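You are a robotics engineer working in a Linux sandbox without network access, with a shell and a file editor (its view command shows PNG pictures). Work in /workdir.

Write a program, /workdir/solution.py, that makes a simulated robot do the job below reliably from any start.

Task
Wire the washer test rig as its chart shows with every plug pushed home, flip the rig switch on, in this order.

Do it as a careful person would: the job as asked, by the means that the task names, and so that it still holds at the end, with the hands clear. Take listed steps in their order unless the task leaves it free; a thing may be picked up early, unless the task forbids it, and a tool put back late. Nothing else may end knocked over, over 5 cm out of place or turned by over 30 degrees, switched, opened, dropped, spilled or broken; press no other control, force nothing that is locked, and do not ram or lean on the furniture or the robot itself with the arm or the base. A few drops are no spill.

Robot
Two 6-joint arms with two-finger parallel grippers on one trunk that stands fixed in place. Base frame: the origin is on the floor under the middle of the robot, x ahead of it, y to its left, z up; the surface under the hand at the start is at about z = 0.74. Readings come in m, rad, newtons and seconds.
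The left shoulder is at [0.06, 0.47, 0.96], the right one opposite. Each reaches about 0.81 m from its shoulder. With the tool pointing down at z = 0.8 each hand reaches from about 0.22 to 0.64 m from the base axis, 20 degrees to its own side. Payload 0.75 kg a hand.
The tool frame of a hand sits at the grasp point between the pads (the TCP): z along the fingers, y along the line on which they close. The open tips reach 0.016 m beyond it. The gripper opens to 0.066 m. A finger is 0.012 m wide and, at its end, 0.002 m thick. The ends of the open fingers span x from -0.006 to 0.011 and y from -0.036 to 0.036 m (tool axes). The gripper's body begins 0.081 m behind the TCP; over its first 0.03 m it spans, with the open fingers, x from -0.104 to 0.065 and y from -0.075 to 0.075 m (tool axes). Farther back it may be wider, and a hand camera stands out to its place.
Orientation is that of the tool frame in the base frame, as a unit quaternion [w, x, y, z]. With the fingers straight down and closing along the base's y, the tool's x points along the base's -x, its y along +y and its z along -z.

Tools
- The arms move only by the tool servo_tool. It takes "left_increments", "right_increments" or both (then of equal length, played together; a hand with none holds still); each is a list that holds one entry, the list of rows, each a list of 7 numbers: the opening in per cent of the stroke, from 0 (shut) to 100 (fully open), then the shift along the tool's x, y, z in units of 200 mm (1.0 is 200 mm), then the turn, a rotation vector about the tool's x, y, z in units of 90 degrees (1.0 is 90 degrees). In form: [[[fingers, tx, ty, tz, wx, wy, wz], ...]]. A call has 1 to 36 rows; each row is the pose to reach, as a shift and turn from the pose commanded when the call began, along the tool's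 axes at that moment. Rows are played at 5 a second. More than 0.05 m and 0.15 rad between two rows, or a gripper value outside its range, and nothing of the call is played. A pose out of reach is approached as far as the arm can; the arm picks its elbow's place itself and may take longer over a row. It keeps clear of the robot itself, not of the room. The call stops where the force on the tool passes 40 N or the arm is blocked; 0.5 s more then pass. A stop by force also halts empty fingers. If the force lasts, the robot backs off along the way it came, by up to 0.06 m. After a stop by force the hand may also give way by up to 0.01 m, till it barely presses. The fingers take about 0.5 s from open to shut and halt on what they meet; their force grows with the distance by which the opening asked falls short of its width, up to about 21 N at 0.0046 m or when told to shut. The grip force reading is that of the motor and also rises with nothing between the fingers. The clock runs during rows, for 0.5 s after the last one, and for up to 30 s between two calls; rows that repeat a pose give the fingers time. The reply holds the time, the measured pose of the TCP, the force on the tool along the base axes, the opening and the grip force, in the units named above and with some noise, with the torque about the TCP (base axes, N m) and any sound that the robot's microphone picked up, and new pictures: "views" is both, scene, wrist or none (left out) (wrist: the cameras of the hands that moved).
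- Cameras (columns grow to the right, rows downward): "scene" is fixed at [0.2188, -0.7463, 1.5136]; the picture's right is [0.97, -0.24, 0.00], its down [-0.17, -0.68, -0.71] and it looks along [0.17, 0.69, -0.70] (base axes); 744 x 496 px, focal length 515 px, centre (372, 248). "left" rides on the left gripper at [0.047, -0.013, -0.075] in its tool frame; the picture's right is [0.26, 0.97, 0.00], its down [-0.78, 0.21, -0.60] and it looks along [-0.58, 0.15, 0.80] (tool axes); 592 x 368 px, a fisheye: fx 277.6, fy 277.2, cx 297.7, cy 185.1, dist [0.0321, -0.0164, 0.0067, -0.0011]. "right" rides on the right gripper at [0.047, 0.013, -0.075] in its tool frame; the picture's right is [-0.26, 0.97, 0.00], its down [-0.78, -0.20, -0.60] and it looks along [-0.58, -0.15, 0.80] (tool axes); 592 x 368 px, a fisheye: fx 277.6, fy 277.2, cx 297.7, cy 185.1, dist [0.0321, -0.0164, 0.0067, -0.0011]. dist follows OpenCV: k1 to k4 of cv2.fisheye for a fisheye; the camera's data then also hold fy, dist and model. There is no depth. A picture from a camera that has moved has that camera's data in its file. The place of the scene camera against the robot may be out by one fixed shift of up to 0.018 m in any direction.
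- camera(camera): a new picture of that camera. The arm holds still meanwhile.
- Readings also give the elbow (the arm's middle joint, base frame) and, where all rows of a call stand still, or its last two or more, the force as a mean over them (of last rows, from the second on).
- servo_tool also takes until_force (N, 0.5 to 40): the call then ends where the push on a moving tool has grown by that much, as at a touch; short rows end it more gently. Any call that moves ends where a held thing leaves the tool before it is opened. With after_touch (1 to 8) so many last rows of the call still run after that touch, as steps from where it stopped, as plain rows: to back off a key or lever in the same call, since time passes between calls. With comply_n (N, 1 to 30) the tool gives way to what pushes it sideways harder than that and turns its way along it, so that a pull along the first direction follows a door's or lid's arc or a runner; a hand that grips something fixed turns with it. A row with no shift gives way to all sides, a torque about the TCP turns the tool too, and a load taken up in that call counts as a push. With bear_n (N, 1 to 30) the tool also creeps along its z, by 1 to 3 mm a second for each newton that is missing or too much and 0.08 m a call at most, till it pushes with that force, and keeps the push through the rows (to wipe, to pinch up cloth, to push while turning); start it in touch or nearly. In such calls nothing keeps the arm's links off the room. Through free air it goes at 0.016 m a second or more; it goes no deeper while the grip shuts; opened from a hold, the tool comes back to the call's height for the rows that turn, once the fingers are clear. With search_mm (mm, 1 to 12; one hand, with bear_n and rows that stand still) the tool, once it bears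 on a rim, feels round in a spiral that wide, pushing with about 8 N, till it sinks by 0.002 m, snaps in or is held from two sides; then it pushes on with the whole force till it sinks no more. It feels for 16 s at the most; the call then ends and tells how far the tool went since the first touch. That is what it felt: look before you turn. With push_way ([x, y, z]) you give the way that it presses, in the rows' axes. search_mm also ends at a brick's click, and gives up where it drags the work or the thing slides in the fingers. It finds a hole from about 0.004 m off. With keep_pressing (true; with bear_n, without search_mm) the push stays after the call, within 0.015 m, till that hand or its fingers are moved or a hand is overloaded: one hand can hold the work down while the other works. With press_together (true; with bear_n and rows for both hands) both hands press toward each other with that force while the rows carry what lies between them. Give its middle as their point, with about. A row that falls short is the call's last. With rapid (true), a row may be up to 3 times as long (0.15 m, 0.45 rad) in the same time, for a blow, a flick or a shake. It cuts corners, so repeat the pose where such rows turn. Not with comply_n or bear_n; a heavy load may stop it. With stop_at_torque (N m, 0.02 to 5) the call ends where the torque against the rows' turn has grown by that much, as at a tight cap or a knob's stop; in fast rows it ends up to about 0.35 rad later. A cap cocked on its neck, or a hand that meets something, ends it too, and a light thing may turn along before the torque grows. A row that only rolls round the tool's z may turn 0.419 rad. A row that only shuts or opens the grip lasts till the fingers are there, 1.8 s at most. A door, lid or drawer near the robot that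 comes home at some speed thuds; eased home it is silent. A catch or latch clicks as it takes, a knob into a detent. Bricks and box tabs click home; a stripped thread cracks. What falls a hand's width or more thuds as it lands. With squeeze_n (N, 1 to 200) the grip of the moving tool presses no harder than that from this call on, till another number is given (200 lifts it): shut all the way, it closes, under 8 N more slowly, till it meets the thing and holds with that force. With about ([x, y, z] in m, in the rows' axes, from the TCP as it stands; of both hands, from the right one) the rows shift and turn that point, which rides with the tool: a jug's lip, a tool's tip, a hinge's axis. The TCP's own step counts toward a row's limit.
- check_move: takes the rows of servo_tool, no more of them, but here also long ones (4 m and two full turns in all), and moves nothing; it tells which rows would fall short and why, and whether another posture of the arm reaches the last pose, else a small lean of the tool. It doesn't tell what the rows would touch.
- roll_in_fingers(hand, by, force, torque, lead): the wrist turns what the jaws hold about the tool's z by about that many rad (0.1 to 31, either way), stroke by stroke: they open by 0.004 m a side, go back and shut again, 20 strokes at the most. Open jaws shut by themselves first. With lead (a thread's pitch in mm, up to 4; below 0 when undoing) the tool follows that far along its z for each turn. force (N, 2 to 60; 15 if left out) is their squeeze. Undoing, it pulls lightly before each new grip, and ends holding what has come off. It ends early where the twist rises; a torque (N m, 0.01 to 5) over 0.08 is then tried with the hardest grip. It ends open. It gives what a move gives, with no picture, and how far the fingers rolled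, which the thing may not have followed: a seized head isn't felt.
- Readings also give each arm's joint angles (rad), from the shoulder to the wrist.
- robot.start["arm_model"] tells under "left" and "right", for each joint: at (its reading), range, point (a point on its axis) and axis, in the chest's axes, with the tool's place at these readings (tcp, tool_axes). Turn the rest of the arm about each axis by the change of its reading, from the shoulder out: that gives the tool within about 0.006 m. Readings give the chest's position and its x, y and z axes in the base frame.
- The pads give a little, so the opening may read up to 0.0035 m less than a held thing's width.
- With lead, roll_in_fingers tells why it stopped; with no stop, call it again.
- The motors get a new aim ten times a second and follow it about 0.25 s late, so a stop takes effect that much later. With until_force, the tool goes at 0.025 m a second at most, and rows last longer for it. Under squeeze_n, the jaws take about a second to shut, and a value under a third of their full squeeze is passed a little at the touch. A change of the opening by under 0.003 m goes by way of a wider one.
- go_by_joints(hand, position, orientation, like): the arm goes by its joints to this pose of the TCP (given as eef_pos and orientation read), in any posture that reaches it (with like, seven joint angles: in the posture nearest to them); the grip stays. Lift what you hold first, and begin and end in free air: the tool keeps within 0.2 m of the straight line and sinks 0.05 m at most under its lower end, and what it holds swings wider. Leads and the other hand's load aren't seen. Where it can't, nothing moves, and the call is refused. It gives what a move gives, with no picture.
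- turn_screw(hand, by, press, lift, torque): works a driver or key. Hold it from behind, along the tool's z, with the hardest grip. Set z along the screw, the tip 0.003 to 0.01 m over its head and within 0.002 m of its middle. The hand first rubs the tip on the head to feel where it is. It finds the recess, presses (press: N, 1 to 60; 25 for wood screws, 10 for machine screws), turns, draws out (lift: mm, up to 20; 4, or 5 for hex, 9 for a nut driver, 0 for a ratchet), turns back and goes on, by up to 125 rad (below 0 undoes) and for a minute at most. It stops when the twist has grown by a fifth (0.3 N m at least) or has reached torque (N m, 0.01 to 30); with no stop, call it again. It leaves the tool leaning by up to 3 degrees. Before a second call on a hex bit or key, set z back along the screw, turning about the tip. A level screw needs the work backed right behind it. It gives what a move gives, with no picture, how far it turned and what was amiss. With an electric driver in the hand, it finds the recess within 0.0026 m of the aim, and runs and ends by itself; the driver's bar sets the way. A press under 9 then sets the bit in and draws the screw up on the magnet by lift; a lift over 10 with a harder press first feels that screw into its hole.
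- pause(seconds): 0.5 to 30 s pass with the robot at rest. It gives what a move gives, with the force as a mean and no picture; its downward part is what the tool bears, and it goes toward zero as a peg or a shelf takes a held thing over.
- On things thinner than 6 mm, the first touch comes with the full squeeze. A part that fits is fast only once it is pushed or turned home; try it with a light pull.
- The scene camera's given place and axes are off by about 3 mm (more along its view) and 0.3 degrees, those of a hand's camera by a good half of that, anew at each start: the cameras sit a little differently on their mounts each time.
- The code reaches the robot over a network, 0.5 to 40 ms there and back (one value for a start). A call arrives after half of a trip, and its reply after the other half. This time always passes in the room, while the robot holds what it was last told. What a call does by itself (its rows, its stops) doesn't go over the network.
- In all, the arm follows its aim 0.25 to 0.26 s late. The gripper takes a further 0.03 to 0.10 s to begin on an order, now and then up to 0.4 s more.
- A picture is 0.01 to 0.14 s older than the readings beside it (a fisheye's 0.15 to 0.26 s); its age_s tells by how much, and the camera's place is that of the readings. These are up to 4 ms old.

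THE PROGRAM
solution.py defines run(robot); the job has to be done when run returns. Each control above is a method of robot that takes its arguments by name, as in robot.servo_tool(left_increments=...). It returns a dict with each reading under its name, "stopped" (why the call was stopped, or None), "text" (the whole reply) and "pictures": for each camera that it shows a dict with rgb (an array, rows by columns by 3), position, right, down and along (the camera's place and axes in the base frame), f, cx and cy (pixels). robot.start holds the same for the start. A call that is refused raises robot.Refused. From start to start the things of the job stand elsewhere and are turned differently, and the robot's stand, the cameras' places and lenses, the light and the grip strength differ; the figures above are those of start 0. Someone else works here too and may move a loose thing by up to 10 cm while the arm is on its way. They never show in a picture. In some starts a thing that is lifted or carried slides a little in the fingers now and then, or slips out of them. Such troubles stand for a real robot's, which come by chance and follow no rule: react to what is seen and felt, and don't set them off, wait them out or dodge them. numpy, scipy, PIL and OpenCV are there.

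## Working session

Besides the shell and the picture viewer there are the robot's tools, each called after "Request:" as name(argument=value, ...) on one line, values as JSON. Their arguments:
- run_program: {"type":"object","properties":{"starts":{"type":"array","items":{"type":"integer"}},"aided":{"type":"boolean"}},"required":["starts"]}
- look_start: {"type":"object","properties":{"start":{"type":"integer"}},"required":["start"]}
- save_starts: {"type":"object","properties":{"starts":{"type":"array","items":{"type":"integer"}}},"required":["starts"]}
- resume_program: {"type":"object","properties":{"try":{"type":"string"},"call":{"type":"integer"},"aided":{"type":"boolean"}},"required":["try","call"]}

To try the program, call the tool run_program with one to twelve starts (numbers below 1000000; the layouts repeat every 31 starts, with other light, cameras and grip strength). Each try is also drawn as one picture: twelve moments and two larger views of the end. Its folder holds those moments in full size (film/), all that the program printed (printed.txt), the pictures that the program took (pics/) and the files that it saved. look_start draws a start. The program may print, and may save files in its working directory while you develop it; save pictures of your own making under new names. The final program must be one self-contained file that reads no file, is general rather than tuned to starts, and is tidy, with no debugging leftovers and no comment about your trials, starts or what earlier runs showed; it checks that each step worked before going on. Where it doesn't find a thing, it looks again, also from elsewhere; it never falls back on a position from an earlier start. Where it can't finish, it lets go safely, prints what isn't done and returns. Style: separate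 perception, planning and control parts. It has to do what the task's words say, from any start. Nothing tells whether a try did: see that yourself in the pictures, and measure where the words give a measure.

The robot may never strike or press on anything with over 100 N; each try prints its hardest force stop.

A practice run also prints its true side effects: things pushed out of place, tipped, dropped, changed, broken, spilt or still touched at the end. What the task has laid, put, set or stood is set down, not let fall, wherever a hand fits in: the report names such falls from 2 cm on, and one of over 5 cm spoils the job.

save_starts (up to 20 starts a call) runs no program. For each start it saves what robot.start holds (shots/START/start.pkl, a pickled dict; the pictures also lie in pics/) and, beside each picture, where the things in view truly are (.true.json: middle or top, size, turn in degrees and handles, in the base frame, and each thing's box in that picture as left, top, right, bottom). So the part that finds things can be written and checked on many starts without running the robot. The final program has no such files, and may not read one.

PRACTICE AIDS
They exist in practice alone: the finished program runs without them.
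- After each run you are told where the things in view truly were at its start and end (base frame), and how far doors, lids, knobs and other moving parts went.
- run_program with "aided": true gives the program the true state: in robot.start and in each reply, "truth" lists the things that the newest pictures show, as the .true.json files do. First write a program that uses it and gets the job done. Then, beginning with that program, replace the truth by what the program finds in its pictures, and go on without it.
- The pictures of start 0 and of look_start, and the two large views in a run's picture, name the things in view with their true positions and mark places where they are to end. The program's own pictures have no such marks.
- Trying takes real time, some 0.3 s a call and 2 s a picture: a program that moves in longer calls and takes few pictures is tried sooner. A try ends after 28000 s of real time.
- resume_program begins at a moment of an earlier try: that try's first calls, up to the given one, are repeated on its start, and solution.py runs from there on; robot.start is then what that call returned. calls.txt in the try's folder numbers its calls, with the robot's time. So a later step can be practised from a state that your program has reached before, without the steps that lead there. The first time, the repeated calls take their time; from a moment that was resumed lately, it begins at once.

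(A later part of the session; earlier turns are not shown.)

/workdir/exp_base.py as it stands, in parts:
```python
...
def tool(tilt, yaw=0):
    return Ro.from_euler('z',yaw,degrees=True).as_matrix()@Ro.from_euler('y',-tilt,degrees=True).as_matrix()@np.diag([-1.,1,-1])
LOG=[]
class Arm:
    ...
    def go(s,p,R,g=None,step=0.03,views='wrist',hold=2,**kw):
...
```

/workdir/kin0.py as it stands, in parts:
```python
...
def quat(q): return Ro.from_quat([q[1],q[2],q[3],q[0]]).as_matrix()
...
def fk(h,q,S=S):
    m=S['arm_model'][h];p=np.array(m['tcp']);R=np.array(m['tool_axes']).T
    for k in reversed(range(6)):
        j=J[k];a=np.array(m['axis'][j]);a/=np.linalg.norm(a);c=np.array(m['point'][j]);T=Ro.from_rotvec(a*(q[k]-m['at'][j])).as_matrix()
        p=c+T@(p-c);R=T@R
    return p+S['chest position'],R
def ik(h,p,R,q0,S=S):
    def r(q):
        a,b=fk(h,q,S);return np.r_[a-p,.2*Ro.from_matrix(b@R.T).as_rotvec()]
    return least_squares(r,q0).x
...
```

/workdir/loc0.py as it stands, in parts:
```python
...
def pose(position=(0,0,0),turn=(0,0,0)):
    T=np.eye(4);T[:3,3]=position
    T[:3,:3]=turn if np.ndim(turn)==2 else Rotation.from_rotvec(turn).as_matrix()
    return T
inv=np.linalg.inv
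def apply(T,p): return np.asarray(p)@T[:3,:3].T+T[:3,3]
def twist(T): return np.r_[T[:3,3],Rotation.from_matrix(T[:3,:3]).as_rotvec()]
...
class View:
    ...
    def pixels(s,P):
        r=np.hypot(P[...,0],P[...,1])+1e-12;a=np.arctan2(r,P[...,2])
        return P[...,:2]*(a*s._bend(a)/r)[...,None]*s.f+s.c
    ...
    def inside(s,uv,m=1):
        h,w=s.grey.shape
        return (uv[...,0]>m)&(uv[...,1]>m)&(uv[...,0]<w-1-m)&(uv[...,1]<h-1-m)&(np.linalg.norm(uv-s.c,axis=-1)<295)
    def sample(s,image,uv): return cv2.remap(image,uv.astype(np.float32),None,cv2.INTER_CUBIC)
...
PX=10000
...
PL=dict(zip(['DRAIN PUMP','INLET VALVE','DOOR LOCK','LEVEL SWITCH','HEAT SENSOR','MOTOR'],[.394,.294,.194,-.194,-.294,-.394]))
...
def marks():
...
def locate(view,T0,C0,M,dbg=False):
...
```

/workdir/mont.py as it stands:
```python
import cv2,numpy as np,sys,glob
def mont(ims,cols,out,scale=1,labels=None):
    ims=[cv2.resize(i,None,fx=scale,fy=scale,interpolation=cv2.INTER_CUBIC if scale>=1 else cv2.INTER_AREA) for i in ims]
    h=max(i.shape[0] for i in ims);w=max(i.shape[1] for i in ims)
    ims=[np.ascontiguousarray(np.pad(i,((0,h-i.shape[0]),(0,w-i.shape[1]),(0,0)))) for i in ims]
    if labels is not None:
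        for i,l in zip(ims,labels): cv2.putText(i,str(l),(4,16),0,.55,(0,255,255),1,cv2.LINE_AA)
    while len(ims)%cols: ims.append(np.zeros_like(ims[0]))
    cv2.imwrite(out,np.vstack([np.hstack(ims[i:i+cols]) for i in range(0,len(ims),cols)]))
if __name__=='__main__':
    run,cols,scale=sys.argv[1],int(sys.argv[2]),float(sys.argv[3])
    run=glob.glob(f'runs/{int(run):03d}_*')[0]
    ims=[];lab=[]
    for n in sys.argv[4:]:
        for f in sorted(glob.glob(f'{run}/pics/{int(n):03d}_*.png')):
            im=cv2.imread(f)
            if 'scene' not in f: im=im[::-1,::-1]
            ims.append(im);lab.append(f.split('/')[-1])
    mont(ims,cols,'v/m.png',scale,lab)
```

View /workdir/v/m.png

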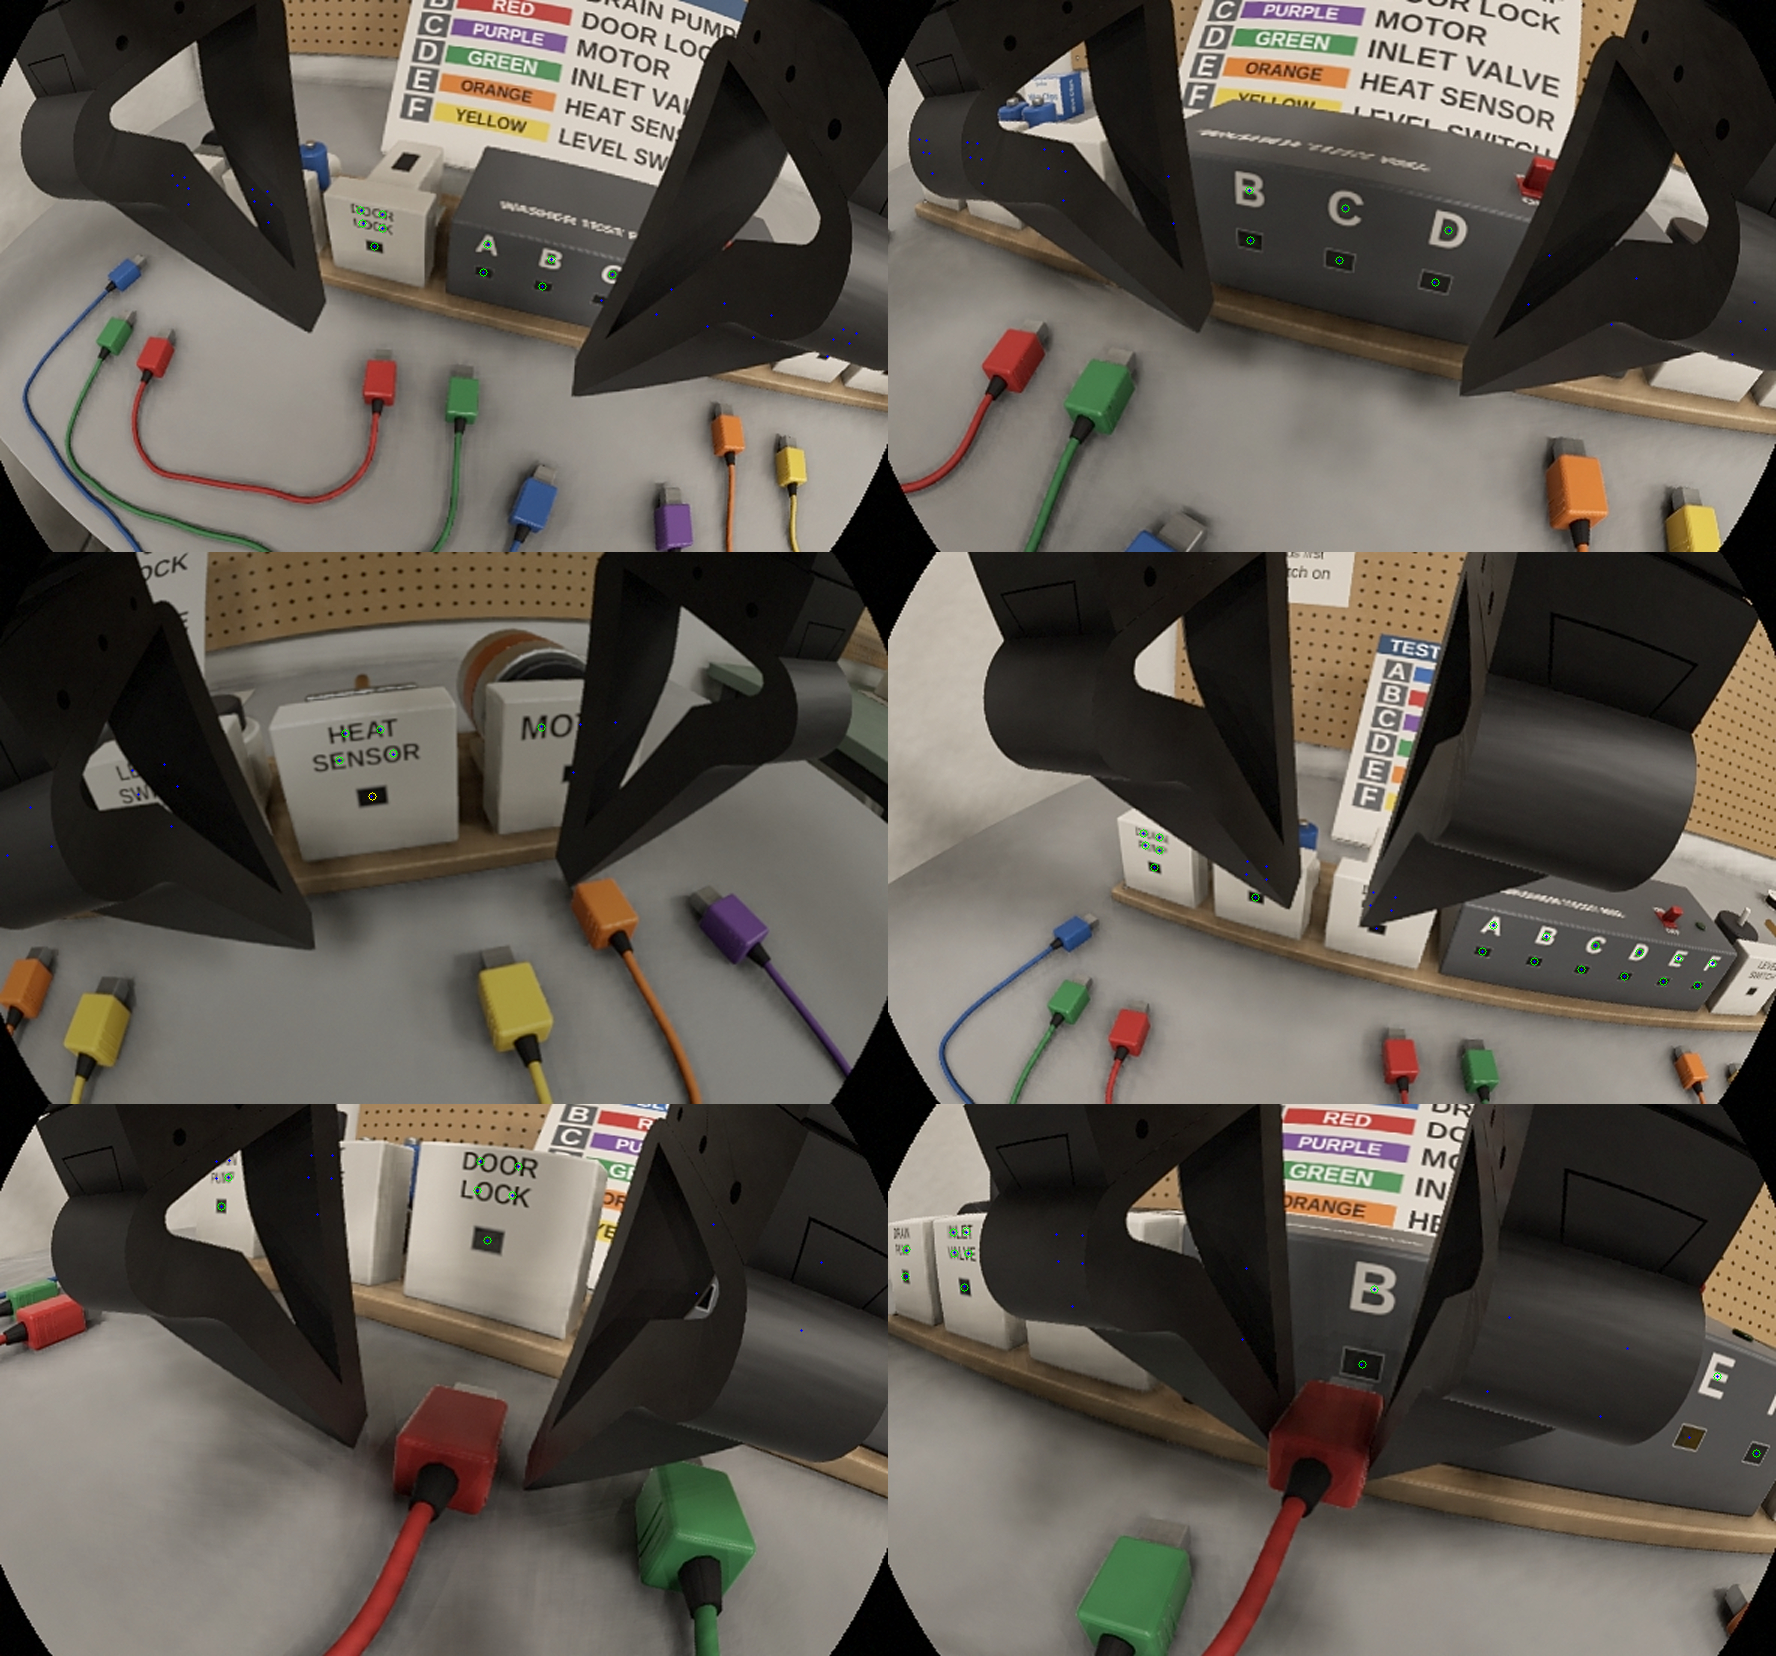

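```bash
cd /workdir && cat > glob0.py <<'EOF'
from loc0 import *
import pickle,time
from mont import mont
G=0.002
def band(im):
    a=cv2.GaussianBlur(im,(0,0),1.0)-cv2.GaussianBlur(im,(0,0),4)
    return np.tanh(a*4)
def front(M):
    ys=np.arange(.45,-.45,-.0005);zs=np.arange(.096,.010,-.0005);Y,Z=np.meshgrid(ys,zs)
    im=np.full(Y.shape,.35,np.float32);box=(Z>.018)&(Z<.088)
    im[box&(abs(Y)<.135)]=.25
    for y in PL.values(): im[box&(abs(Y-y)<.04)]=.8
    for m in M:
        s=(abs(Y-m.at[1])<m.half[0]-.002)&(abs(Z-m.at[2])<m.half[1]-.002)
        im[s]=m.art[(m.art.shape[0]/2-(Z[s]-m.at[2])*PX).astype(int),(m.art.shape[1]/2-(Y[s]-m.at[1])*PX).astype(int)]
    return band(np.log(cv2.resize(im,None,fx=.25,fy=.25,interpolation=cv2.INTER_AREA)))[3:-3]
def search(v,M,F):
    lg=np.log(cv2.GaussianBlur(v.grey,(0,0),.6)+15);H=[]
    Y,Z=np.meshgrid(np.arange(.75,-.75,-G),np.arange(.104,.002,-G));P=np.stack([0*Y,Y,Z],-1)
    for x in np.arange(.44,.66,.015):
        for yaw in np.radians(np.arange(-20,21,2.)):
            rig=pose([x,0,.74],[0,0,yaw]);uv=v.pixels(apply(inv(v.read)@rig,P))
            sc=cv2.matchTemplate(band(v.sample(lg,uv))*v.inside(uv,6).astype(np.float32),F,cv2.TM_CCORR)
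            _,b,_,(i,j)=cv2.minMaxLoc(sc)
            H.append((b,rig@pose([0,.3-i*G,.014-j*G])))
    H.sort(key=lambda a:-a[0]);best=None
    for b,rig in H[:6]:
        T0=inv(rig)@v.read
        r=locate(v,T0,np.diag([.012]*3+[.04]*3)**2,M)
        if r and (best is None or (r[5]<.7).sum()>(best[5]<.7).sum()): best=r
    return best
if __name__=='__main__':
    M=marks();F=front(M);ims=[];out={}
    for i in range(31):
        s=pickle.load(open(f'shots/{i}/start.pkl','rb'));line=f'{i:2d}'
        for h in ('left','right'):
            v=View(s['pictures'][h]);t=time.time();r=search(v,M,F)
            if r is None: line+=' none';continue
            T=r[0];E=v.read@inv(T)
            # level the rig: rotate about the camera
            yaw=np.arctan2(E[1,0],E[0,0]);R=Rotation.from_rotvec([0,0,yaw]).as_matrix();p=v.read[:3,3]-R@T[:3,3]
            line+=f' | {h[0]} n={(r[5]<.7).sum():2d} {np.round(p,3).tolist()} yaw {np.degrees(yaw):5.1f} tilt {np.degrees(twist(pose(turn=E[:3,:3]@R.T))[3:5]).round(1)}'
            out[i,h]=(p,yaw,(r[5]<.7).sum())
        print(line)
    print(time.time()-t);pickle.dump(out,open('rigs0.pkl','wb'))
EOF
python3 glob0.py
```

```text
 0 | l n=14 [0.534, -0.008, 0.739] yaw  -1.2 tilt [-0.7 -0.5] | r n=17 [0.539, -0.012, 0.737] yaw  -2.4 tilt [2.1 1. ]
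 1 | l n=15 [0.539, 0.003, 0.738] yaw  -1.2 tilt [1.5 1.5] | r n=16 [0.54, -0.008, 0.742] yaw  -0.6 tilt [0.5 2.3]
 2 | l n=15 [0.526, 0.035, 0.739] yaw  -3.1 tilt [-1. -2.] | r n=17 [0.541, 0.038, 0.739] yaw  -0.5 tilt [-1.6  1.2]
 3 | l n=14 [0.485, -0.053, 0.738] yaw  -2.3 tilt [ 0.1 -0. ] | r n=19 [0.491, -0.063, 0.743] yaw  -3.6 tilt [5.1 2.5]
 4 | l n=17 [0.532, 0.048, 0.739] yaw  -1.2 tilt [-1.5  0.4] | r n=16 [0.544, 0.033, 0.739] yaw  -0.8 tilt [-1.5  2. ]
 5 | l n= 5 [0.486, 0.05, 0.741] yaw  -1.0 tilt [-4.2  2.2] | r n=20 [0.492, 0.051, 0.74] yaw   2.1 tilt [-2.9  0.8]
 6 | l n=19 [0.538, 0.056, 0.74] yaw  -0.2 tilt [-2.2  2.3] | r n=15 [0.539, 0.045, 0.741] yaw  -1.5 tilt [-0.6 -2.8]
 7 | l n=17 [0.479, -0.055, 0.742] yaw  -2.1 tilt [-3.2  2.5] | r n=12 [0.484, -0.051, 0.738] yaw  -0.9 tilt [ 0.1 -2.1]
 8 | l n= 9 [0.488, -0.047, 0.737] yaw   1.1 tilt [-3.6  1.5] | r n=11 [0.49, -0.053, 0.738] yaw  -2.4 tilt [ 1.6 -0. ]
 9 | l n=17 [0.546, -0.092, 0.738] yaw   1.8 tilt [0.7 0.4] | r n=19 [0.53, -0.086, 0.743] yaw   3.2 tilt [2.8 0.6]
10 | l n=14 [0.528, -0.106, 0.741] yaw  -2.4 tilt [-1.6  1.8] | r n=14 [0.534, -0.091, 0.74] yaw   2.5 tilt [-1.1  0.5]
11 | l n=15 [0.489, -0.048, 0.739] yaw  -1.5 tilt [0.8 0.3] | r n=17 [0.483, -0.036, 0.739] yaw   3.2 tilt [-0.5 -0.3]
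12 | l n=13 [0.55, 0.103, 0.736] yaw   1.7 tilt [ 1.7 -0.5] | r n=16 [0.542, 0.1, 0.738] yaw   1.5 tilt [-1.   1.4]
13 | l n= 9 [0.532, 0.053, 0.738] yaw  -0.5 tilt [-4.3  2.8] | r n=18 [0.541, 0.024, 0.742] yaw  -3.5 tilt [0.2 1.7]
14 | l n=22 [0.472, -0.072, 0.737] yaw  -6.7 tilt [0.7 2. ] | r n=13 [0.482, -0.047, 0.738] yaw   0.8 tilt [2.  0.1]
15 | l n=15 [0.546, -0.042, 0.734] yaw   0.6 tilt [2.5 3. ] | r n=15 [0.538, -0.057, 0.737] yaw  -1.4 tilt [ 0.6 -0.8]
16 | l n=15 [0.534, 0.041, 0.738] yaw  -2.1 tilt [ 0.1 -0.3] | r n=12 [0.543, 0.041, 0.739] yaw  -0.2 tilt [-0.4  2. ]
17 | l n=17 [0.53, -0.014, 0.743] yaw  -4.9 tilt [ 0.2 -0. ] | r n=16 [0.539, 0.002, 0.738] yaw   1.0 tilt [-0.  -0.2]
18 | l n= 3 [0.507, -0.205, 0.728] yaw   2.2 tilt [4.6 0.6] | r n= 8 [0.494, -0.073, 0.737] yaw  -5.5 tilt [0.3 2.3]
19 | l n=16 [0.541, -0.05, 0.737] yaw  -0.9 tilt [1.5 1.8] | r n=14 [0.545, -0.063, 0.737] yaw  -2.9 tilt [0.2 0.6]
20 | l n=16 [0.541, 0.059, 0.737] yaw   2.6 tilt [-1.2 -0.3] | r n=18 [0.547, 0.043, 0.738] yaw  -0.3 tilt [-3.7 -0.4]
21 | l n=16 [0.534, -0.01, 0.736] yaw  -1.5 tilt [ 1.4 -2.1] | r n=17 [0.54, -0.01, 0.741] yaw  -1.2 tilt [0.9 1.1]
22 | l n=13 [0.556, -0.015, 0.741] yaw   7.1 tilt [-2.9  3.6] | r n=12 [0.538, -0.049, 0.737] yaw   0.7 tilt [1.1 0.2]
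23 | l n= 4 [0.56, 0.108, 0.743] yaw   1.5 tilt [ 2.4 -0.3] | r n=15 [0.539, 0.095, 0.737] yaw  -2.0 tilt [ 1.5 -1.6]
24 | l n=12 [0.507, -0.029, 0.739] yaw   4.8 tilt [1.1 1.7] | r n=13 [0.491, -0.058, 0.741] yaw  -1.7 tilt [-0.   0.8]
25 | l n=17 [0.48, -0.058, 0.743] yaw  -2.6 tilt [-2.3  1.1] | r n=22 [0.481, -0.043, 0.738] yaw   2.9 tilt [ 1.3 -0.2]
26 | l n= 8 [0.543, 0.111, 0.735] yaw   0.2 tilt [2.5 1.1] | r n=16 [0.541, 0.091, 0.737] yaw   0.4 tilt [-1.8  2.4]
27 | l n=15 [0.492, -0.05, 0.734] yaw   0.8 tilt [ 1.3 -1.8] | r n=13 [0.492, -0.06, 0.739] yaw  -2.3 tilt [0.8 1.9]
28 | l n=22 [0.492, 0.002, 0.738] yaw  -0.7 tilt [1.1 1.4] | r n=18 [0.481, 0.018, 0.738] yaw   4.4 tilt [-0.7 -1. ]
29 | l n=15 [0.487, -0.049, 0.734] yaw  -1.3 tilt [ 1.9 -2. ] | r n=15 [0.484, -0.043, 0.735] yaw   2.5 tilt [-0.8  0.8]
30 | l n=11 [0.491, -0.045, 0.738] yaw   0.8 tilt [-1.6  0. ] | r n=15 [0.483, -0.045, 0.742] yaw   1.9 tilt [0.8 0.4]
2.5313467979431152
```

```bash
cd /workdir && cat > fing.py <<'EOF'
from loc0 import *
import pickle
from mont import mont
L=pickle.load(open('runs/004_start0/log.pkl','rb'))
ims=[]
for k,s in ((1,1),(1,-1),(3,-1),(7,1),(7,-1),(9,1)):
    h,p,R,o=L[k];v=View(o['pictures'][h]);q=o[h+'_orientation'];Tt=pose(o[h+'_eef_pos'],Rotation.from_quat(q,scalar_first=True).as_matrix())
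    Z,X=np.meshgrid(np.arange(-.05,.03,.00015),np.arange(-.03,.03,.00015))
    P=np.stack([X,0*X+s*o[h+'_opening']/2,Z],-1)
    im=v.sample(v.rgb,v.pixels(apply(inv(v.read)@Tt,P)));im=np.clip(255*(im/255.)**.45,0,255).astype(np.uint8)[...,::-1].copy()
    for z in np.arange(-.05,.03,.01): cv2.line(im,(int((z+.05)/.00015),0),(int((z+.05)/.00015),400),(0,255,0) if abs(z)>1e-6 else (0,0,255))
    for x in np.arange(-.03,.03,.01): cv2.line(im,(0,int((x+.03)/.00015)),(600,int((x+.03)/.00015)),(0,255,0) if abs(x)>1e-6 else (0,0,255))
    ims.append(im)
mont(ims,3,'v/m.png')
from kin0 import fk,ik,S
from exp_base import tool
for p in ([.525,0,.797],[.525,-.03,.797],[.525,.05,.797],[.47,0,.757],[.47,-.05,.757],[.47,.4,.797],[.47,.5,.757],[.4,.45,.757],[.31,.45,.757],[.31,.3,.757],[.31,0,.757]):
    print(p)
    for t in (10,20,30,40,45):
        q=ik('left',np.array(p),tool(t),[.5,.5,1.2,0,1,.5]);print('   ',t,q,'%.1f'%(1000*np.linalg.norm(fk('left',q)[0]-p)))
EOF
python3 fing.py
```

```text
[0.525, 0, 0.797]
    10 [ 0.83  1.32  0.2  -0.13  1.42  0.83] 16.3
    20 [ 0.87  1.34  0.2  -0.27  1.36  0.89] 4.9
    30 [ 0.91  1.17  0.57 -0.46  1.1   1.06] 0.0
    40 [ 0.95  1.09  0.8  -0.71  0.93  1.29] 0.0
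    45 [ 0.97  1.08  0.88 -0.85  0.88  1.43] 0.0
[0.525, -0.03, 0.797]
    10 [ 0.86  1.33  0.2  -0.13  1.37  0.86] 27.8
    20 [ 0.9   1.34  0.2  -0.27  1.31  0.92] 17.0
    30 [ 0.94  1.36  0.2  -0.43  1.25  1.  ] 7.0
    40 [ 0.98  1.29  0.4  -0.64  1.11  1.17] 0.0
    45 [ 1.    1.23  0.56 -0.77  1.01  1.3 ] 0.0
[0.525, 0.05, 0.797]
    10 [ 0.77  1.21  0.41 -0.12  1.39  0.79] 0.0
    20 [ 0.81  1.03  0.8  -0.29  1.08  0.92] 0.0
    30 [ 0.86  0.95  1.01 -0.51  0.88  1.12] 0.0
    40 [ 0.9   0.92  1.15 -0.81  0.77  1.41] 0.0
    45 [ 0.91  0.92  1.2  -0.98  0.74  1.57] 0.0
[0.47, 0, 0.757]
    10 [ 0.9   1.27  0.44 -0.14  1.33  0.92] 0.0
    20 [ 0.94  1.12  0.77 -0.32  1.07  1.07] 0.0
    30 [ 0.99  1.06  0.94 -0.56  0.91  1.28] 0.0
    40 [ 1.03  1.04  1.06 -0.84  0.84  1.55] 0.0
    45 [ 1.05  1.04  1.1  -0.99  0.83  1.69] 0.0
[0.47, -0.05, 0.757]
    10 [ 0.94  1.39  0.2  -0.14  1.37  0.95] 18.1
    20 [ 0.99  1.4   0.2  -0.3   1.31  1.02] 8.5
    30 [ 1.03  1.42  0.2  -0.47  1.27  1.12] 0.2
    40 [ 1.07  1.26  0.6  -0.72  1.03  1.37] 0.0
    45 [ 1.09  1.24  0.67 -0.85  0.99  1.49] 0.0
[0.47, 0.4, 0.797]
    10 [ 0.18  0.41  1.97 -0.06  0.59  0.23] 0.0
    20 [ 0.2   0.36  2.11 -0.21  0.34  0.39] 0.0
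    30 [ 0.22  0.34  2.23 -1.1   0.12  1.29] 0.0
    40 [ 0.24  0.36  2.34  0.59 -0.28 -0.39] 0.0
    45 [ 0.25  0.38  2.38  0.45 -0.42 -0.23] 0.0
[0.47, 0.5, 0.757]
    10 [-0.08  0.5   2.    0.03  0.47 -0.11] 0.0
    20 [-0.09  0.46  2.13  0.15  0.2  -0.23] 0.0
    30 [-0.1   0.46  2.25 -0.49 -0.1   0.41] 0.0
    40 [-0.11  0.49  2.35 -0.18 -0.4   0.08] 0.0
    45 [-0.11  0.52  2.39 -0.15 -0.55  0.05] 0.0
[0.4, 0.45, 0.757]
    10 [ 0.07  0.37  2.28 -0.04  0.32  0.1 ] 0.0
    20 [ 0.07  0.35  2.4  -0.51  0.05  0.58] 0.0
    30 [ 0.08  0.36  2.51  0.16 -0.26 -0.09] 0.0
    40 [ 0.09  0.43  2.6   0.11 -0.58 -0.02] 0.0
    45 [ 0.1   0.48  2.63  0.1  -0.76 -0.  ] 0.0
[0.31, 0.45, 0.757]
    10 [ 0.09  0.22  2.61 -0.12  0.14  0.2 ] 0.0
    20 [ 0.11  0.22  2.72  0.24 -0.16 -0.14] 0.0
    30 [ 0.13  0.29  2.82  0.14 -0.5  -0.01] 0.0
    40 [ 0.16  0.45  2.9   0.13 -0.9   0.04] 0.0
    45 [ 0.18  0.57  2.92  0.14 -1.12  0.07] 0.0
[0.31, 0.3, 0.757]
    10 [ 0.67  0.32  2.4  -0.36  0.31  1.  ] 0.0
    20 [ 0.75  0.31  2.49 -1.24  0.25  1.95] 0.0
    30 [ 0.85  0.35  2.56 -1.89  0.4   2.69] 0.0
    40 [ 0.95  0.43  2.61 -2.08  0.64  3.  ] 0.0
    45 [ 1.    0.48  2.63  1.03 -0.77 -0.04] 0.0
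[0.31, 0, 0.757]
    10 [ 1.14  0.84  1.29 -0.2   0.94  1.25] 0.0
    20 [ 1.2   0.82  1.37 -0.43  0.86  1.47] 0.0
    30 [ 1.26  0.83  1.43 -0.69  0.84  1.72] 0.0
    40 [ 1.32  0.85  1.46 -0.94  0.88  1.96] 0.0
    45 [ 1.34  0.87  1.47 -1.05  0.92  2.07] 0.0
```

View /workdir/v/m.png

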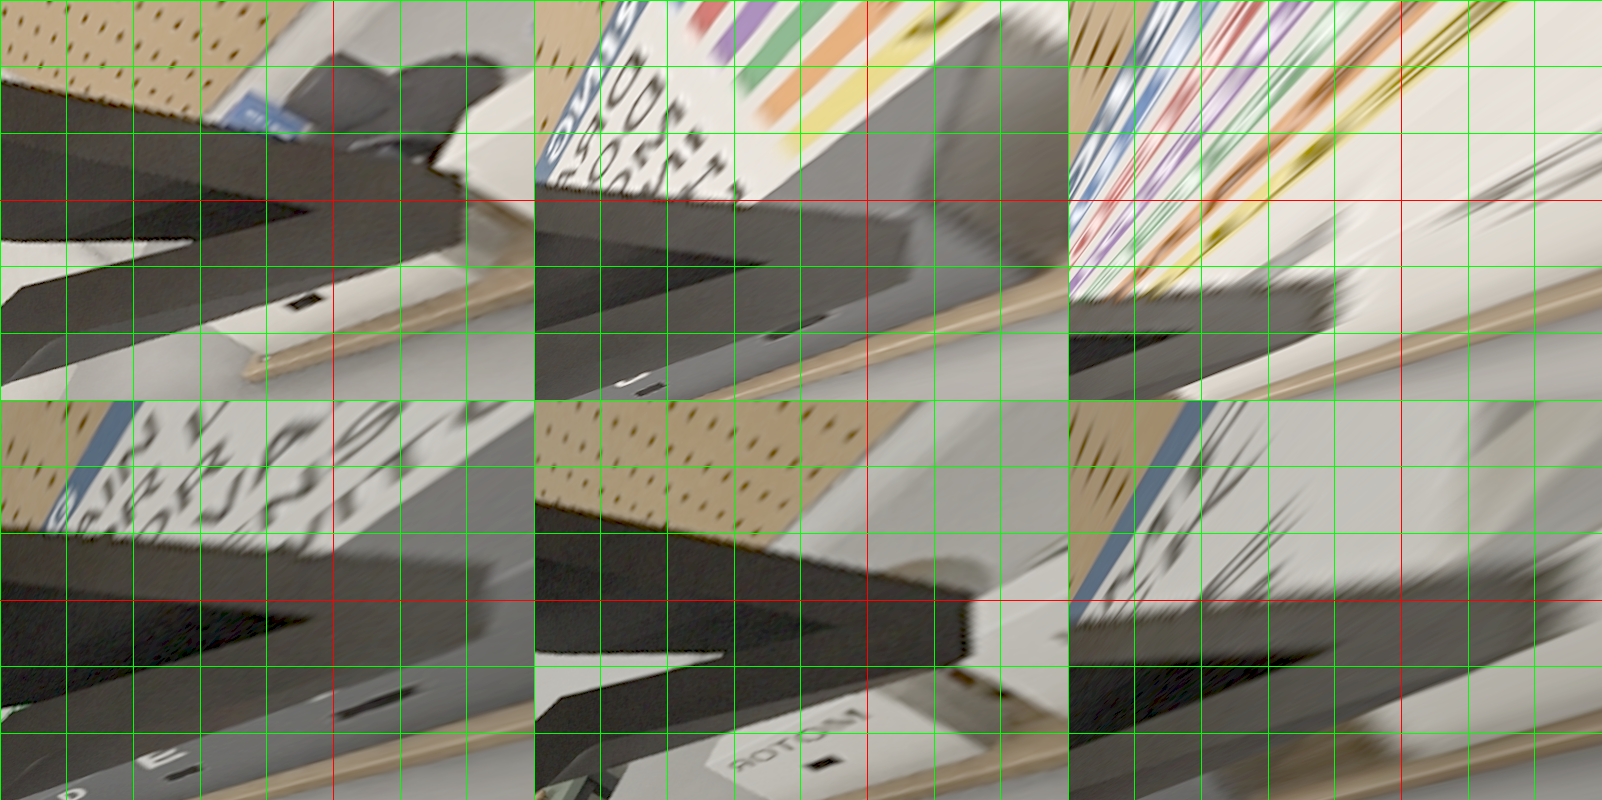

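```bash
cd /workdir && cat > solution.py <<'EOF'
import sys,os; sys.path.insert(0,'/workdir')
from exp_base import *
cwd=os.getcwd();os.chdir('/workdir')
from kin0 import fk,ik
os.chdir(cwd)
def run(robot):
    S=robot.start
    L,R=Arm(robot,'left'),Arm(robot,'right')
    for A in (L,R):
        m=S['arm_model'][A.h];A.p=np.array(m['tcp'])+S['chest position'];A.R=Ro.from_matrix(np.array(m['tool_axes']).T).as_matrix()
    R.go([0.3,-0.35,1.0],tool(0),views='none')
    L.go([0.40,0.12,0.88],tool(40),0,hold=4)
    q=ik('left',L.p,L.R,[.8,.5,1.2,-.5,1,1],S)
    for j,a in enumerate((.004,.007,.007,.01,.007,.01)):
        for k in (2,4,3,2,1,0,-1,-2,-3,-4,-3,-2,-1,0,1,2,3,0):
            c=q.copy();c[j]+=a*k
            L.go(*fk('left',c,S),hold=1)
    for k in range(3):
        o=robot.pause(seconds=5);print(o['text'].split('right_eef')[0])
    pickle.dump((S,LOG),open('log.pkl','wb'))
EOF
```

```text
(no output)
```

Request:
run_program(starts=[1])

```text
start 1: the program ran to its end; ended at 124 s after 113 calls; force stops 0; side effects: none; picture: runs/005_start1/film.png
truly, at the start (base frame, m): blue lead middle [0.309, 0.279, 0.743]; blue plug middle [0.388, 0.056, 0.748], turned -103.0 degrees; blue plug middle [0.478, 0.445, 0.748], turned -103.0 degrees; green lead middle [0.358, 0.26, 0.743]; green plug middle [0.445, 0.108, 0.748], turned -95.0 degrees; green plug middle [0.468, 0.397, 0.748], turned -95.0 degrees; red lead middle [0.376, 0.264, 0.743]; red plug middle [0.442, 0.172, 0.748], turned -92.0 degrees; red plug middle [0.449, 0.352, 0.748], turned -92.0 degrees; yellow lead middle [0.38, -0.257, 0.743]; yellow plug middle [0.43, -0.156, 0.748], turned -79.0 degrees; yellow plug middle [0.465, -0.333, 0.748], turned -79.0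 degrees; orange lead middle [0.312, -0.258, 0.743]; orange plug middle [0.401, -0.106, 0.748], turned -86.0 degrees; orange plug middle [0.42, -0.396, 0.748], turned -86.0 degrees; purple lead middle [0.309, -0.274, 0.743]
truly, at the end (base frame, m): blue lead middle [0.309, 0.279, 0.743]; blue plug middle [0.388, 0.056, 0.748], turned -103.0 degrees; blue plug middle [0.478, 0.445, 0.748], turned -103.0 degrees; green lead middle [0.358, 0.26, 0.743]; green plug middle [0.445, 0.108, 0.748], turned -95.0 degrees; green plug middle [0.468, 0.397, 0.748], turned -95.0 degrees; red lead middle [0.376, 0.264, 0.743]; red plug middle [0.442, 0.172, 0.748], turned -92.0 degrees; red plug middle [0.449, 0.352, 0.748], turned -92.0 degrees; yellow lead middle [0.38, -0.257, 0.743]; yellow plug middle [0.43, -0.156, 0.748], turned -79.0 degrees; yellow plug middle [0.465, -0.333, 0.748], turned -79.0 degrees; orange lead middle [0.312, -0.258, 0.743]; orange plug middle [0.401, -0.106, 0.748], turned -86.0 degrees; orange plug middle [0.42, -0.396, 0.748], turned -86.0 degrees; purple lead middle [0.309, -0.274, 0.743]
0.2, -1.3, -0.7] 0.0 26.2 None 
96 left [400. 120. 880.] err [ 0.5 -1.4 -0.9] deg [-0.08  0.23  0.13] [1.1, -2.8, -0.3] 0.0 26.0 None 
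97 left [400. 120. 880.] err [ 0.7 -1.3 -0.7] deg [-0.33  0.01  0.24] [1.5, -1.0, -1.2] 0.0 26.1 None 
98 left [400. 120. 880.] err [ 0.7 -1.3 -0.8] deg [-0.18  0.12  0.26] [1.6, -1.6, -1.3] 0.0 26.0 None 
99 left [400. 120. 880.] err [ 0.7 -1.2 -0.7] deg [-0.32  0.01  0.42] [1.5, -1.9, -0.6] 0.0 26.1 None 
100 left [400. 120. 880.] err [ 0.9 -1.2 -0.3] deg [-0.1  -0.13  0.22] [1.3, -1.4, -0.1] 0.0 25.4 None 
101 left [400. 120. 880.] err [ 0.3 -1.3 -0.7] deg [-0.01  0.12  0.09] [1.0, -0.8, -1.2] 0.0 26.5 None 
102 left [400. 120. 880.] err [ 0.3 -0.3 -0.8] deg [0.16 0.12 0.19] [-1.2, 2.5, -0.7] 0.0 25.6 None 
103 left [400. 120. 880.] err [ 0.3 -0.6 -0.7] deg [ 0.13  0.12 -0.15] [1.3, -1.8, 0.8] 0.0 25.5 None 
104 left [400. 120. 880.] err [ 0.7 -0.7 -0.3] deg [ 0.08 -0.13 -0.13] [0.4, 0.5, 0.8] 0.0 26.1 None 
105 left [400. 120. 880.] err [ 0.1 -0.6 -0.8] deg [ 0.19  0.23 -0.18] [-1.2, 1.5, -0.5] 0.0 25.4 None 
106 left [400. 120. 880.] err [ 0.4 -0.7 -0.5] deg [0.06 0.01 0.06] [0.5, -0.4, -0.3] 0.0 25.6 None 
107 left [400. 120. 880.] err [-0.6 -0.8 -1.4] deg [ 0.2   0.38 -0.1 ] [-0.9, 1.9, 0.3] 0.0 25.6 None 
108 left [400. 120. 880.] err [-0.3 -0.9 -1.1] deg [ 0.16  0.23 -0.08] [-1.4, -0.1, -0.4] 0.0 26.0 None 
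109 left [400. 120. 880.] err [-0.2 -0.6 -0.9] deg [-0.16  0.27  0.43] [-1.6, 3.3, 0.5] 0.0 25.6 None 
t: 112.5
left_eef_pos: [0.4002, 0.1188, 0.8797]
left_orientation: [0.34, -0.005, 0.94, -0.001]
left_force: [0.1, 1.2, 0.2]
left_mean force: [-1.17, 2.36, -0.19]
left_ft_torque: [-0.12, 0.02, -0.05]
left_opening: 0.0
left_grip_force: 26.0
left_joint angles: [1.028, 0.398, 0.0, 1.819, -0.922, 0.761, 1.677]
left_elbow: [0.1498, 0.3231, 1.2144]

t: 118.1
left_eef_pos: [0.4004, 0.1186, 0.88]
left_orientation: [0.341, -0.005, 0.94, 0.0]
left_force: [-0.4, 1.0, 0.2]
left_mean force: [-0.7, 1.36, 0.01]
left_ft_torque: [-0.15, 0.03, -0.03]
left_opening: 0.0
left_grip_force: 25.8
left_joint angles: [1.028, 0.398, 0.0, 1.817, -0.922, 0.761, 1.677]
left_elbow: [0.1498, 0.3231, 1.2144]

t: 123.6
left_eef_pos: [0.4005, 0.1185, 0.8801]
left_orientation: [0.341, -0.005, 0.94, 0.0]
left_force: [-0.7, 0.9, -0.2]
left_mean force: [-0.34, 0.81, -0.07]
left_ft_torque: [-0.12, 0.02, -0.02]
left_opening: 0.0
left_grip_force: 26.2
left_joint angles: [1.028, 0.398, 0.0, 1.817, -0.922, 0.761, 1.677]
left_elbow: [0.1514, 0.3268, 1.213]
```

```bash
cd /workdir && cat > an5.py <<'EOF'
from glob0 import *
from kin0 import fk,ik,J,quat
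S,L=pickle.load(open('runs/005_start1/log.pkl','rb'))
M=marks();F=front(M)
v=View(L[1][3]['pictures']['left']);T=search(v,M,F)[0];E=T@inv(v.read)
q0=ik('left',L[1][1],L[1][2],[.8,.5,1.2,-.5,1,1],S)
Tt=pose(L[1][3]['left_eef_pos'],quat(L[1][3]['left_orientation']));mount=inv(Tt)@v.read
for k,(h,p,R,o) in enumerate(L[1:]):
    v=View(o['pictures'][h]);r=locate(v,E@v.read,np.diag([.004]*3+[.02]*3)**2,M)
    c=ik(h,p,R,q0,S);q=np.array(o[h+'_joint angles'])[J];Tr=v.read@inv(mount);Tt=inv(E)@r[0]@inv(mount)
    j=max(k-1,0)//18
    if j in (0,1,2,4) and (k-1)%18<17 or k==0: print(k,'c',np.round((c-q0)[j]*1000),'q-q0',np.round((q-q0)*1000),'read',(Tr[:3,3]-L[1][1])*1000,'true-read',(Tt-Tr)[:3,3]*1000,np.degrees(twist(Tt@inv(Tr))[3:]))
EOF
python3 an5.py
```

```text
0 c 0.0 q-q0 [ -2. -14.  -3.   0.  -1.   6.] read [ 1.5 -0.9  6.6] true-read [0.04 0.01 0.08] [-0.    0.03 -0.  ]
1 c 8.0 q-q0 [  6. -12.  -1.  -2.   1.   7.] read [-1.38 -3.25  6.03] true-read [ 0.01  0.23 -0.05] [ 0.06 -0.    0.01]
2 c 16.0 q-q0 [ 15. -12.  -1.   3.   2.  -3.] read [-4.89 -5.2   5.31] true-read [0.83 0.11 0.34] [-0.05 -0.11  0.15]
3 c 12.0 q-q0 [ 13. -12.  -1.   3.   2.  -1.] read [-4.78 -5.13  5.25] true-read [ 0.28  0.24 -0.16] [0.06 0.06 0.04]
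4 c 8.0 q-q0 [ 10. -12.  -1.   3.   1.  -1.] read [-2.83 -3.99  5.01] true-read [0.15 0.24 0.08] [0.03 0.09 0.04]
5 c 4.0 q-q0 [  4. -10.  -1.   0.  -3.   1.] read [-1.11 -3.05  5.02] true-read [0.14 0.32 0.1 ] [0.05 0.07 0.04]
6 c 0.0 q-q0 [  3. -10.  -1.  -4.  -3.   7.] read [-0.14 -2.26  5.1 ] true-read [-0.02  0.17 -0.11] [0.02 0.04 0.03]
7 c -4.0 q-q0 [ -2. -10.  -1.  -4.  -3.   7.] read [ 1.63 -0.62  4.65] true-read [-0.01  0.2   0.45] [0.06 0.11 0.06]
8 c -8.0 q-q0 [ -4. -10.  -1.  -5.   4.   7.] read [2.37 1.26 4.86] true-read [-0.03  0.37  0.04] [ 0.07 -0.02  0.03]
9 c -12.0 q-q0 [ -8. -10.  -1.  -4.   4.   6.] read [3.84 2.84 4.79] true-read [0.16 0.08 0.31] [0.03 0.06 0.05]
10 c -16.0 q-q0 [-13. -10.  -1.  -4.   4.   4.] read [5.79 4.49 4.89] true-read [0.05 0.14 0.28] [0.04 0.08 0.05]
11 c -12.0 q-q0 [-15. -10.  -1.  -4.   2.   4.] read [5.78 4.59 4.78] true-read [0.05 0.1  0.28] [0.04 0.1  0.05]
12 c -8.0 q-q0 [-9. -8. -1. -5.  4.  4.] read [4.14 3.04 4.69] true-read [0.   0.14 0.18] [0.04 0.1  0.06]
13 c -4.0 q-q0 [-6. -8. -1. -5.  4.  6.] read [2.88 1.94 4.51] true-read [0.33 0.72 0.06] [0.04 0.02 0.09]
14 c 0.0 q-q0 [-1. -8. -1. -5.  4.  6.] read [1.22 0.48 4.2 ] true-read [0.02 0.3  0.14] [0.04 0.01 0.02]
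15 c 4.0 q-q0 [ 3. -8. -1. -5.  4.  6.] read [-0.62 -1.23  4.19] true-read [0.23 0.45 0.04] [0.05 0.04 0.04]
16 c 8.0 q-q0 [ 8. -8. -1. -5.  4.  7.] read [-2.17 -2.68  4.09] true-read [ 0.24  0.47 -0.01] [0.06 0.04 0.05]
17 c 12.0 q-q0 [10. -8. -1. -5.  4.  7.] read [-2.75 -3.48  4.29] true-read [ 0.    0.39 -0.2 ] [0.05 0.09 0.02]
19 c 14.0 q-q0 [ 1.  0. -1. -4.  2.  4.] read [-0.31 -0.34 -0.27] true-read [-0.06  0.22  0.53] [-0.08 -0.12 -0.02]
20 c 28.0 q-q0 [ 1. 14. -1. -2.  2.  4.] read [-0.93  0.78 -6.88] true-read [ 0.04  0.97 -0.16] [0.01 0.01 0.06]
21 c 21.0 q-q0 [ 1. 14. -1. -2.  2.  4.] read [-0.84  0.8  -6.99] true-read [-0.07  0.99 -0.29] [ 0.02 -0.02  0.06]
22 c 14.0 q-q0 [ 1. 16. -1.  7.  2. -3.] read [-1.59  1.   -7.91] true-read [ 0.06  1.16 -0.09] [ 0.01 -0.12  0.06]
23 c 7.0 q-q0 [-1. 14. -1.  7.  2. -5.] read [-1.22  1.26 -7.86] true-read [-0.01  1.2  -0.17] [ 0.01 -0.18  0.05]
24 c 0.0 q-q0 [-1. 14. -3.  1.  4. -1.] read [-0.52  1.36 -7.13] true-read [-0.12  1.22 -0.21] [ 0.01 -0.14  0.06]
25 c -7.0 q-q0 [-1. 14. -3.  1.  6.  1.] read [-0.64  1.72 -6.8 ] true-read [ 0.16  1.05 -0.11] [ 0.04 -0.11  0.05]
26 c -14.0 q-q0 [-1. 13. -3.  3.  1. -1.] read [-0.48  0.62 -6.24] true-read [ 0.02  1.02 -0.02] [ 0.02 -0.07  0.05]
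27 c -21.0 q-q0 [-1.  7. -3. -2.  1.  2.] read [ 0.51  0.11 -3.07] true-read [-0.1   0.85  0.09] [0.05 0.01 0.04]
28 c -28.0 q-q0 [-1.  0. -3.  3.  2. -3.] read [-0.21 -0.05 -0.58] true-read [0.43 0.46 0.48] [0.05 0.04 0.03]
29 c -21.0 q-q0 [-1.  0. -3.  1.  2. -1.] read [ 0.02 -0.22 -0.08] true-read [0.37 0.5  0.46] [0.04 0.05 0.04]
30 c -14.0 q-q0 [-1.  0. -3.  7.  2. -3.] read [-0.35 -0.2  -0.17] true-read [0.29 0.47 0.23] [ 0.04 -0.05  0.04]
31 c -7.0 q-q0 [-1.  0. -3.  1.  2.  2.] read [ 0.42 -0.41  0.57] true-read [0.03 0.5  0.08] [0.02 0.   0.05]
32 c 0.0 q-q0 [-1.  0. -3.  3.  2. -6.] read [-0.04 -0.4   0.23] true-read [0.63 0.49 0.57] [-0.04 -0.07  0.1 ]
33 c 7.0 q-q0 [-1.  0. -3.  3.  1. -5.] read [-0.07 -0.64  0.17] true-read [0.45 0.54 0.41] [-0.01  0.03  0.06]
34 c 14.0 q-q0 [-1.  0. -3. -4.  1.  6.] read [ 0.83 -0.9   0.82] true-read [0.04 0.72 0.07] [0.03 0.11 0.06]
35 c 21.0 q-q0 [-1.  7. -3. -2.  1.  6.] read [ 0.06 -0.08 -3.05] true-read [ 0.16  0.8  -0.1 ] [ 0.03 -0.01 -0.01]
37 c 14.0 q-q0 [-1.  7.  2. -2.  4.  6.] read [-0.95  2.16 -4.81] true-read [0.24 0.84 0.08] [ 0.01 -0.03  0.04]
38 c 28.0 q-q0 [ -1.   7.  14.   8.   2. -12.] read [-3.91  5.62 -9.38] true-read [0.06 1.18 0.29] [ 0.01 -0.08  0.05]
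39 c 21.0 q-q0 [-1.  7. 16.  5.  1. -6.] read [-3.79  5.42 -9.22] true-read [0.02 1.17 0.19] [ 0.02 -0.03  0.06]
40 c 14.0 q-q0 [-1.  7. 16.  5.  1. -6.] read [-3.69  5.32 -9.12] true-read [0.01 1.21 0.19] [ 0.02 -0.05  0.05]
41 c 7.0 q-q0 [-1.  7. 13.  0.  1.  1.] read [-2.75  4.45 -7.9 ] true-read [0.03 1.1  0.11] [ 0.03 -0.07  0.07]
42 c 0.0 q-q0 [-1.  7.  0.  3.  1. -6.] read [-0.81  0.81 -4.49] true-read [0.03 1.11 0.21] [ 0.03 -0.02  0.04]
43 c -7.0 q-q0 [-1.  7. -5. -2. -1.  4.] read [ 0.51 -0.47 -2.68] true-read [0.19 0.72 0.26] [ 0.04 -0.12  0.01]
44 c -14.0 q-q0 [ -1.   7. -14.   0.   2.   2.] read [ 2.01 -2.47  0.32] true-read [-0.74  0.84 -0.77] [ 0.19  0.29 -0.08]
45 c -21.0 q-q0 [ -1.   7. -19.   0.   4.   2.] read [ 2.97 -3.85  2.21] true-read [ 0.23  0.55 -0.06] [0.05 0.02 0.03]
46 c -28.0 q-q0 [ -1.   7. -28.   7.   6.  -6.] read [ 3.82 -5.66  4.09] true-read [-0.02  0.24 -0.29] [ 0.09 -0.03 -0.01]
47 c -21.0 q-q0 [ -1.   7. -28.   3.   4.   1.] read [ 3.92 -6.31  4.16] true-read [0.26 0.57 0.09] [0.05 0.01 0.02]
48 c -14.0 q-q0 [ -1.   7. -22.   8.   8.  -5.] read [ 2.56 -4.03  2.18] true-read [0.41 0.32 0.31] [ 0.01 -0.04 -0.01]
49 c -7.0 q-q0 [ -1.   6. -17.   3.   8.   2.] read [ 2.13 -2.78  1.33] true-read [0.34 0.14 0.26] [-0.02 -0.06  0.03]
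50 c 0.0 q-q0 [ -1.   6. -10.   3.   6.  -3.] read [ 1.   -1.07 -0.95] true-read [0.16 0.77 0.19] [ 0.01 -0.02  0.07]
51 c 7.0 q-q0 [-1.  6.  2.  0.  2.  2.] read [-0.59  1.63 -3.77] true-read [0.08 0.59 0.07] [0.02 0.   0.05]
52 c 14.0 q-q0 [-1.  6.  7.  3.  2.  1.] read [-1.75  3.14 -5.96] true-read [-0.18  0.93  0.13] [-0.   -0.08  0.08]
53 c 21.0 q-q0 [-1.  6.  9.  7.  6. -3.] read [-2.46  4.17 -6.58] true-read [-0.17  1.01  0.07] [ 0.02 -0.09  0.08]
73 c 14.0 q-q0 [ 1.  4. -5.  5. 16. -5.] read [-0.13  2.29 -1.55] true-read [-0.05 -0.3   0.01] [-0.16  0.07 -0.17]
74 c 28.0 q-q0 [ 1.  4. -5.  3. 32. -1.] read [ 0.29  5.42 -1.  ] true-read [0.16 0.23 0.17] [ 0.05 -0.01  0.08]
75 c 21.0 q-q0 [ 1.  4. -5. -2. 23.  2.] read [ 0.85  3.82 -0.61] true-read [0.05 0.38 0.11] [0.04 0.01 0.06]
76 c 14.0 q-q0 [ 1.  4. -5. -2. 23.  2.] read [ 0.85  3.71 -0.51] true-read [0.06 0.42 0.09] [0.05 0.02 0.07]
77 c 7.0 q-q0 [ 1.  4. -5.  5. 16. -3.] read [-0.04  2.04 -1.37] true-read [0.13 0.71 0.26] [ 0.03 -0.01  0.07]
78 c 0.0 q-q0 [ 1.  4. -5.  3.  9. -1.] read [ 0.17  0.7  -0.9 ] true-read [-0.02  0.57 -0.02] [ 0.06 -0.01  0.04]
79 c -7.0 q-q0 [  1.   4.  -7.  10.   4. -10.] read [-0.64 -0.76 -1.55] true-read [-0.15  0.93 -0.22] [ 0.03 -0.13  0.07]
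80 c -14.0 q-q0 [  1.   4.  -7.   8.  -3. -10.] read [-0.42 -1.9  -1.34] true-read [-0.03  0.65 -0.08] [ 0.02 -0.06  0.05]
81 c -21.0 q-q0 [  1.   4.  -7.   1. -17.  -1.] read [ 0.05 -5.21 -0.93] true-read [-0.15  0.9  -0.18] [ 0.04 -0.04  0.04]
82 c -28.0 q-q0 [  1.   4.  -7.   1. -17.  -1.] read [ 0.05 -5.32 -0.82] true-read [-0.14  0.96 -0.24] [ 0.04 -0.04  0.04]
83 c -21.0 q-q0 [  1.   4.  -7.   1. -17.  -1.] read [ 0.05 -5.33 -0.81] true-read [-0.14  0.91 -0.2 ] [ 0.04 -0.03  0.04]
84 c -14.0 q-q0 [ 1.  4. -7.  8. -8. -8.] read [-0.72 -3.56 -1.51] true-read [-0.26  0.41 -0.35] [ 0.11 -0.05 -0.26]
85 c -7.0 q-q0 [ 1.  4. -7.  7. -8. -5.] read [-0.38 -3.19 -1.04] true-read [ 0.12  0.7  -0.06] [ 0.02 -0.03  0.03]
86 c 0.0 q-q0 [ 1.  4. -7.  5.  2. -5.] read [-0.01 -0.91 -0.91] true-read [0.04 0.45 0.05] [ 0.02 -0.04  0.06]
87 c 7.0 q-q0 [ 1.  4. -7.  5.  4. -5.] read [-0.01 -0.81 -0.89] true-read [0.07 0.42 0.06] [ 0.02 -0.04  0.06]
88 c 14.0 q-q0 [ 1.  4. -7.  5. 15. -5.] read [ 0.24  1.15 -0.76] true-read [0.15 0.63 0.29] [0.03 0.01 0.04]
89 c 21.0 q-q0 [ 1.  4. -7.  3. 27. -3.] read [ 0.28  3.43 -0.27] true-read [0.34 0.64 0.17] [0.03 0.01 0.08]
```

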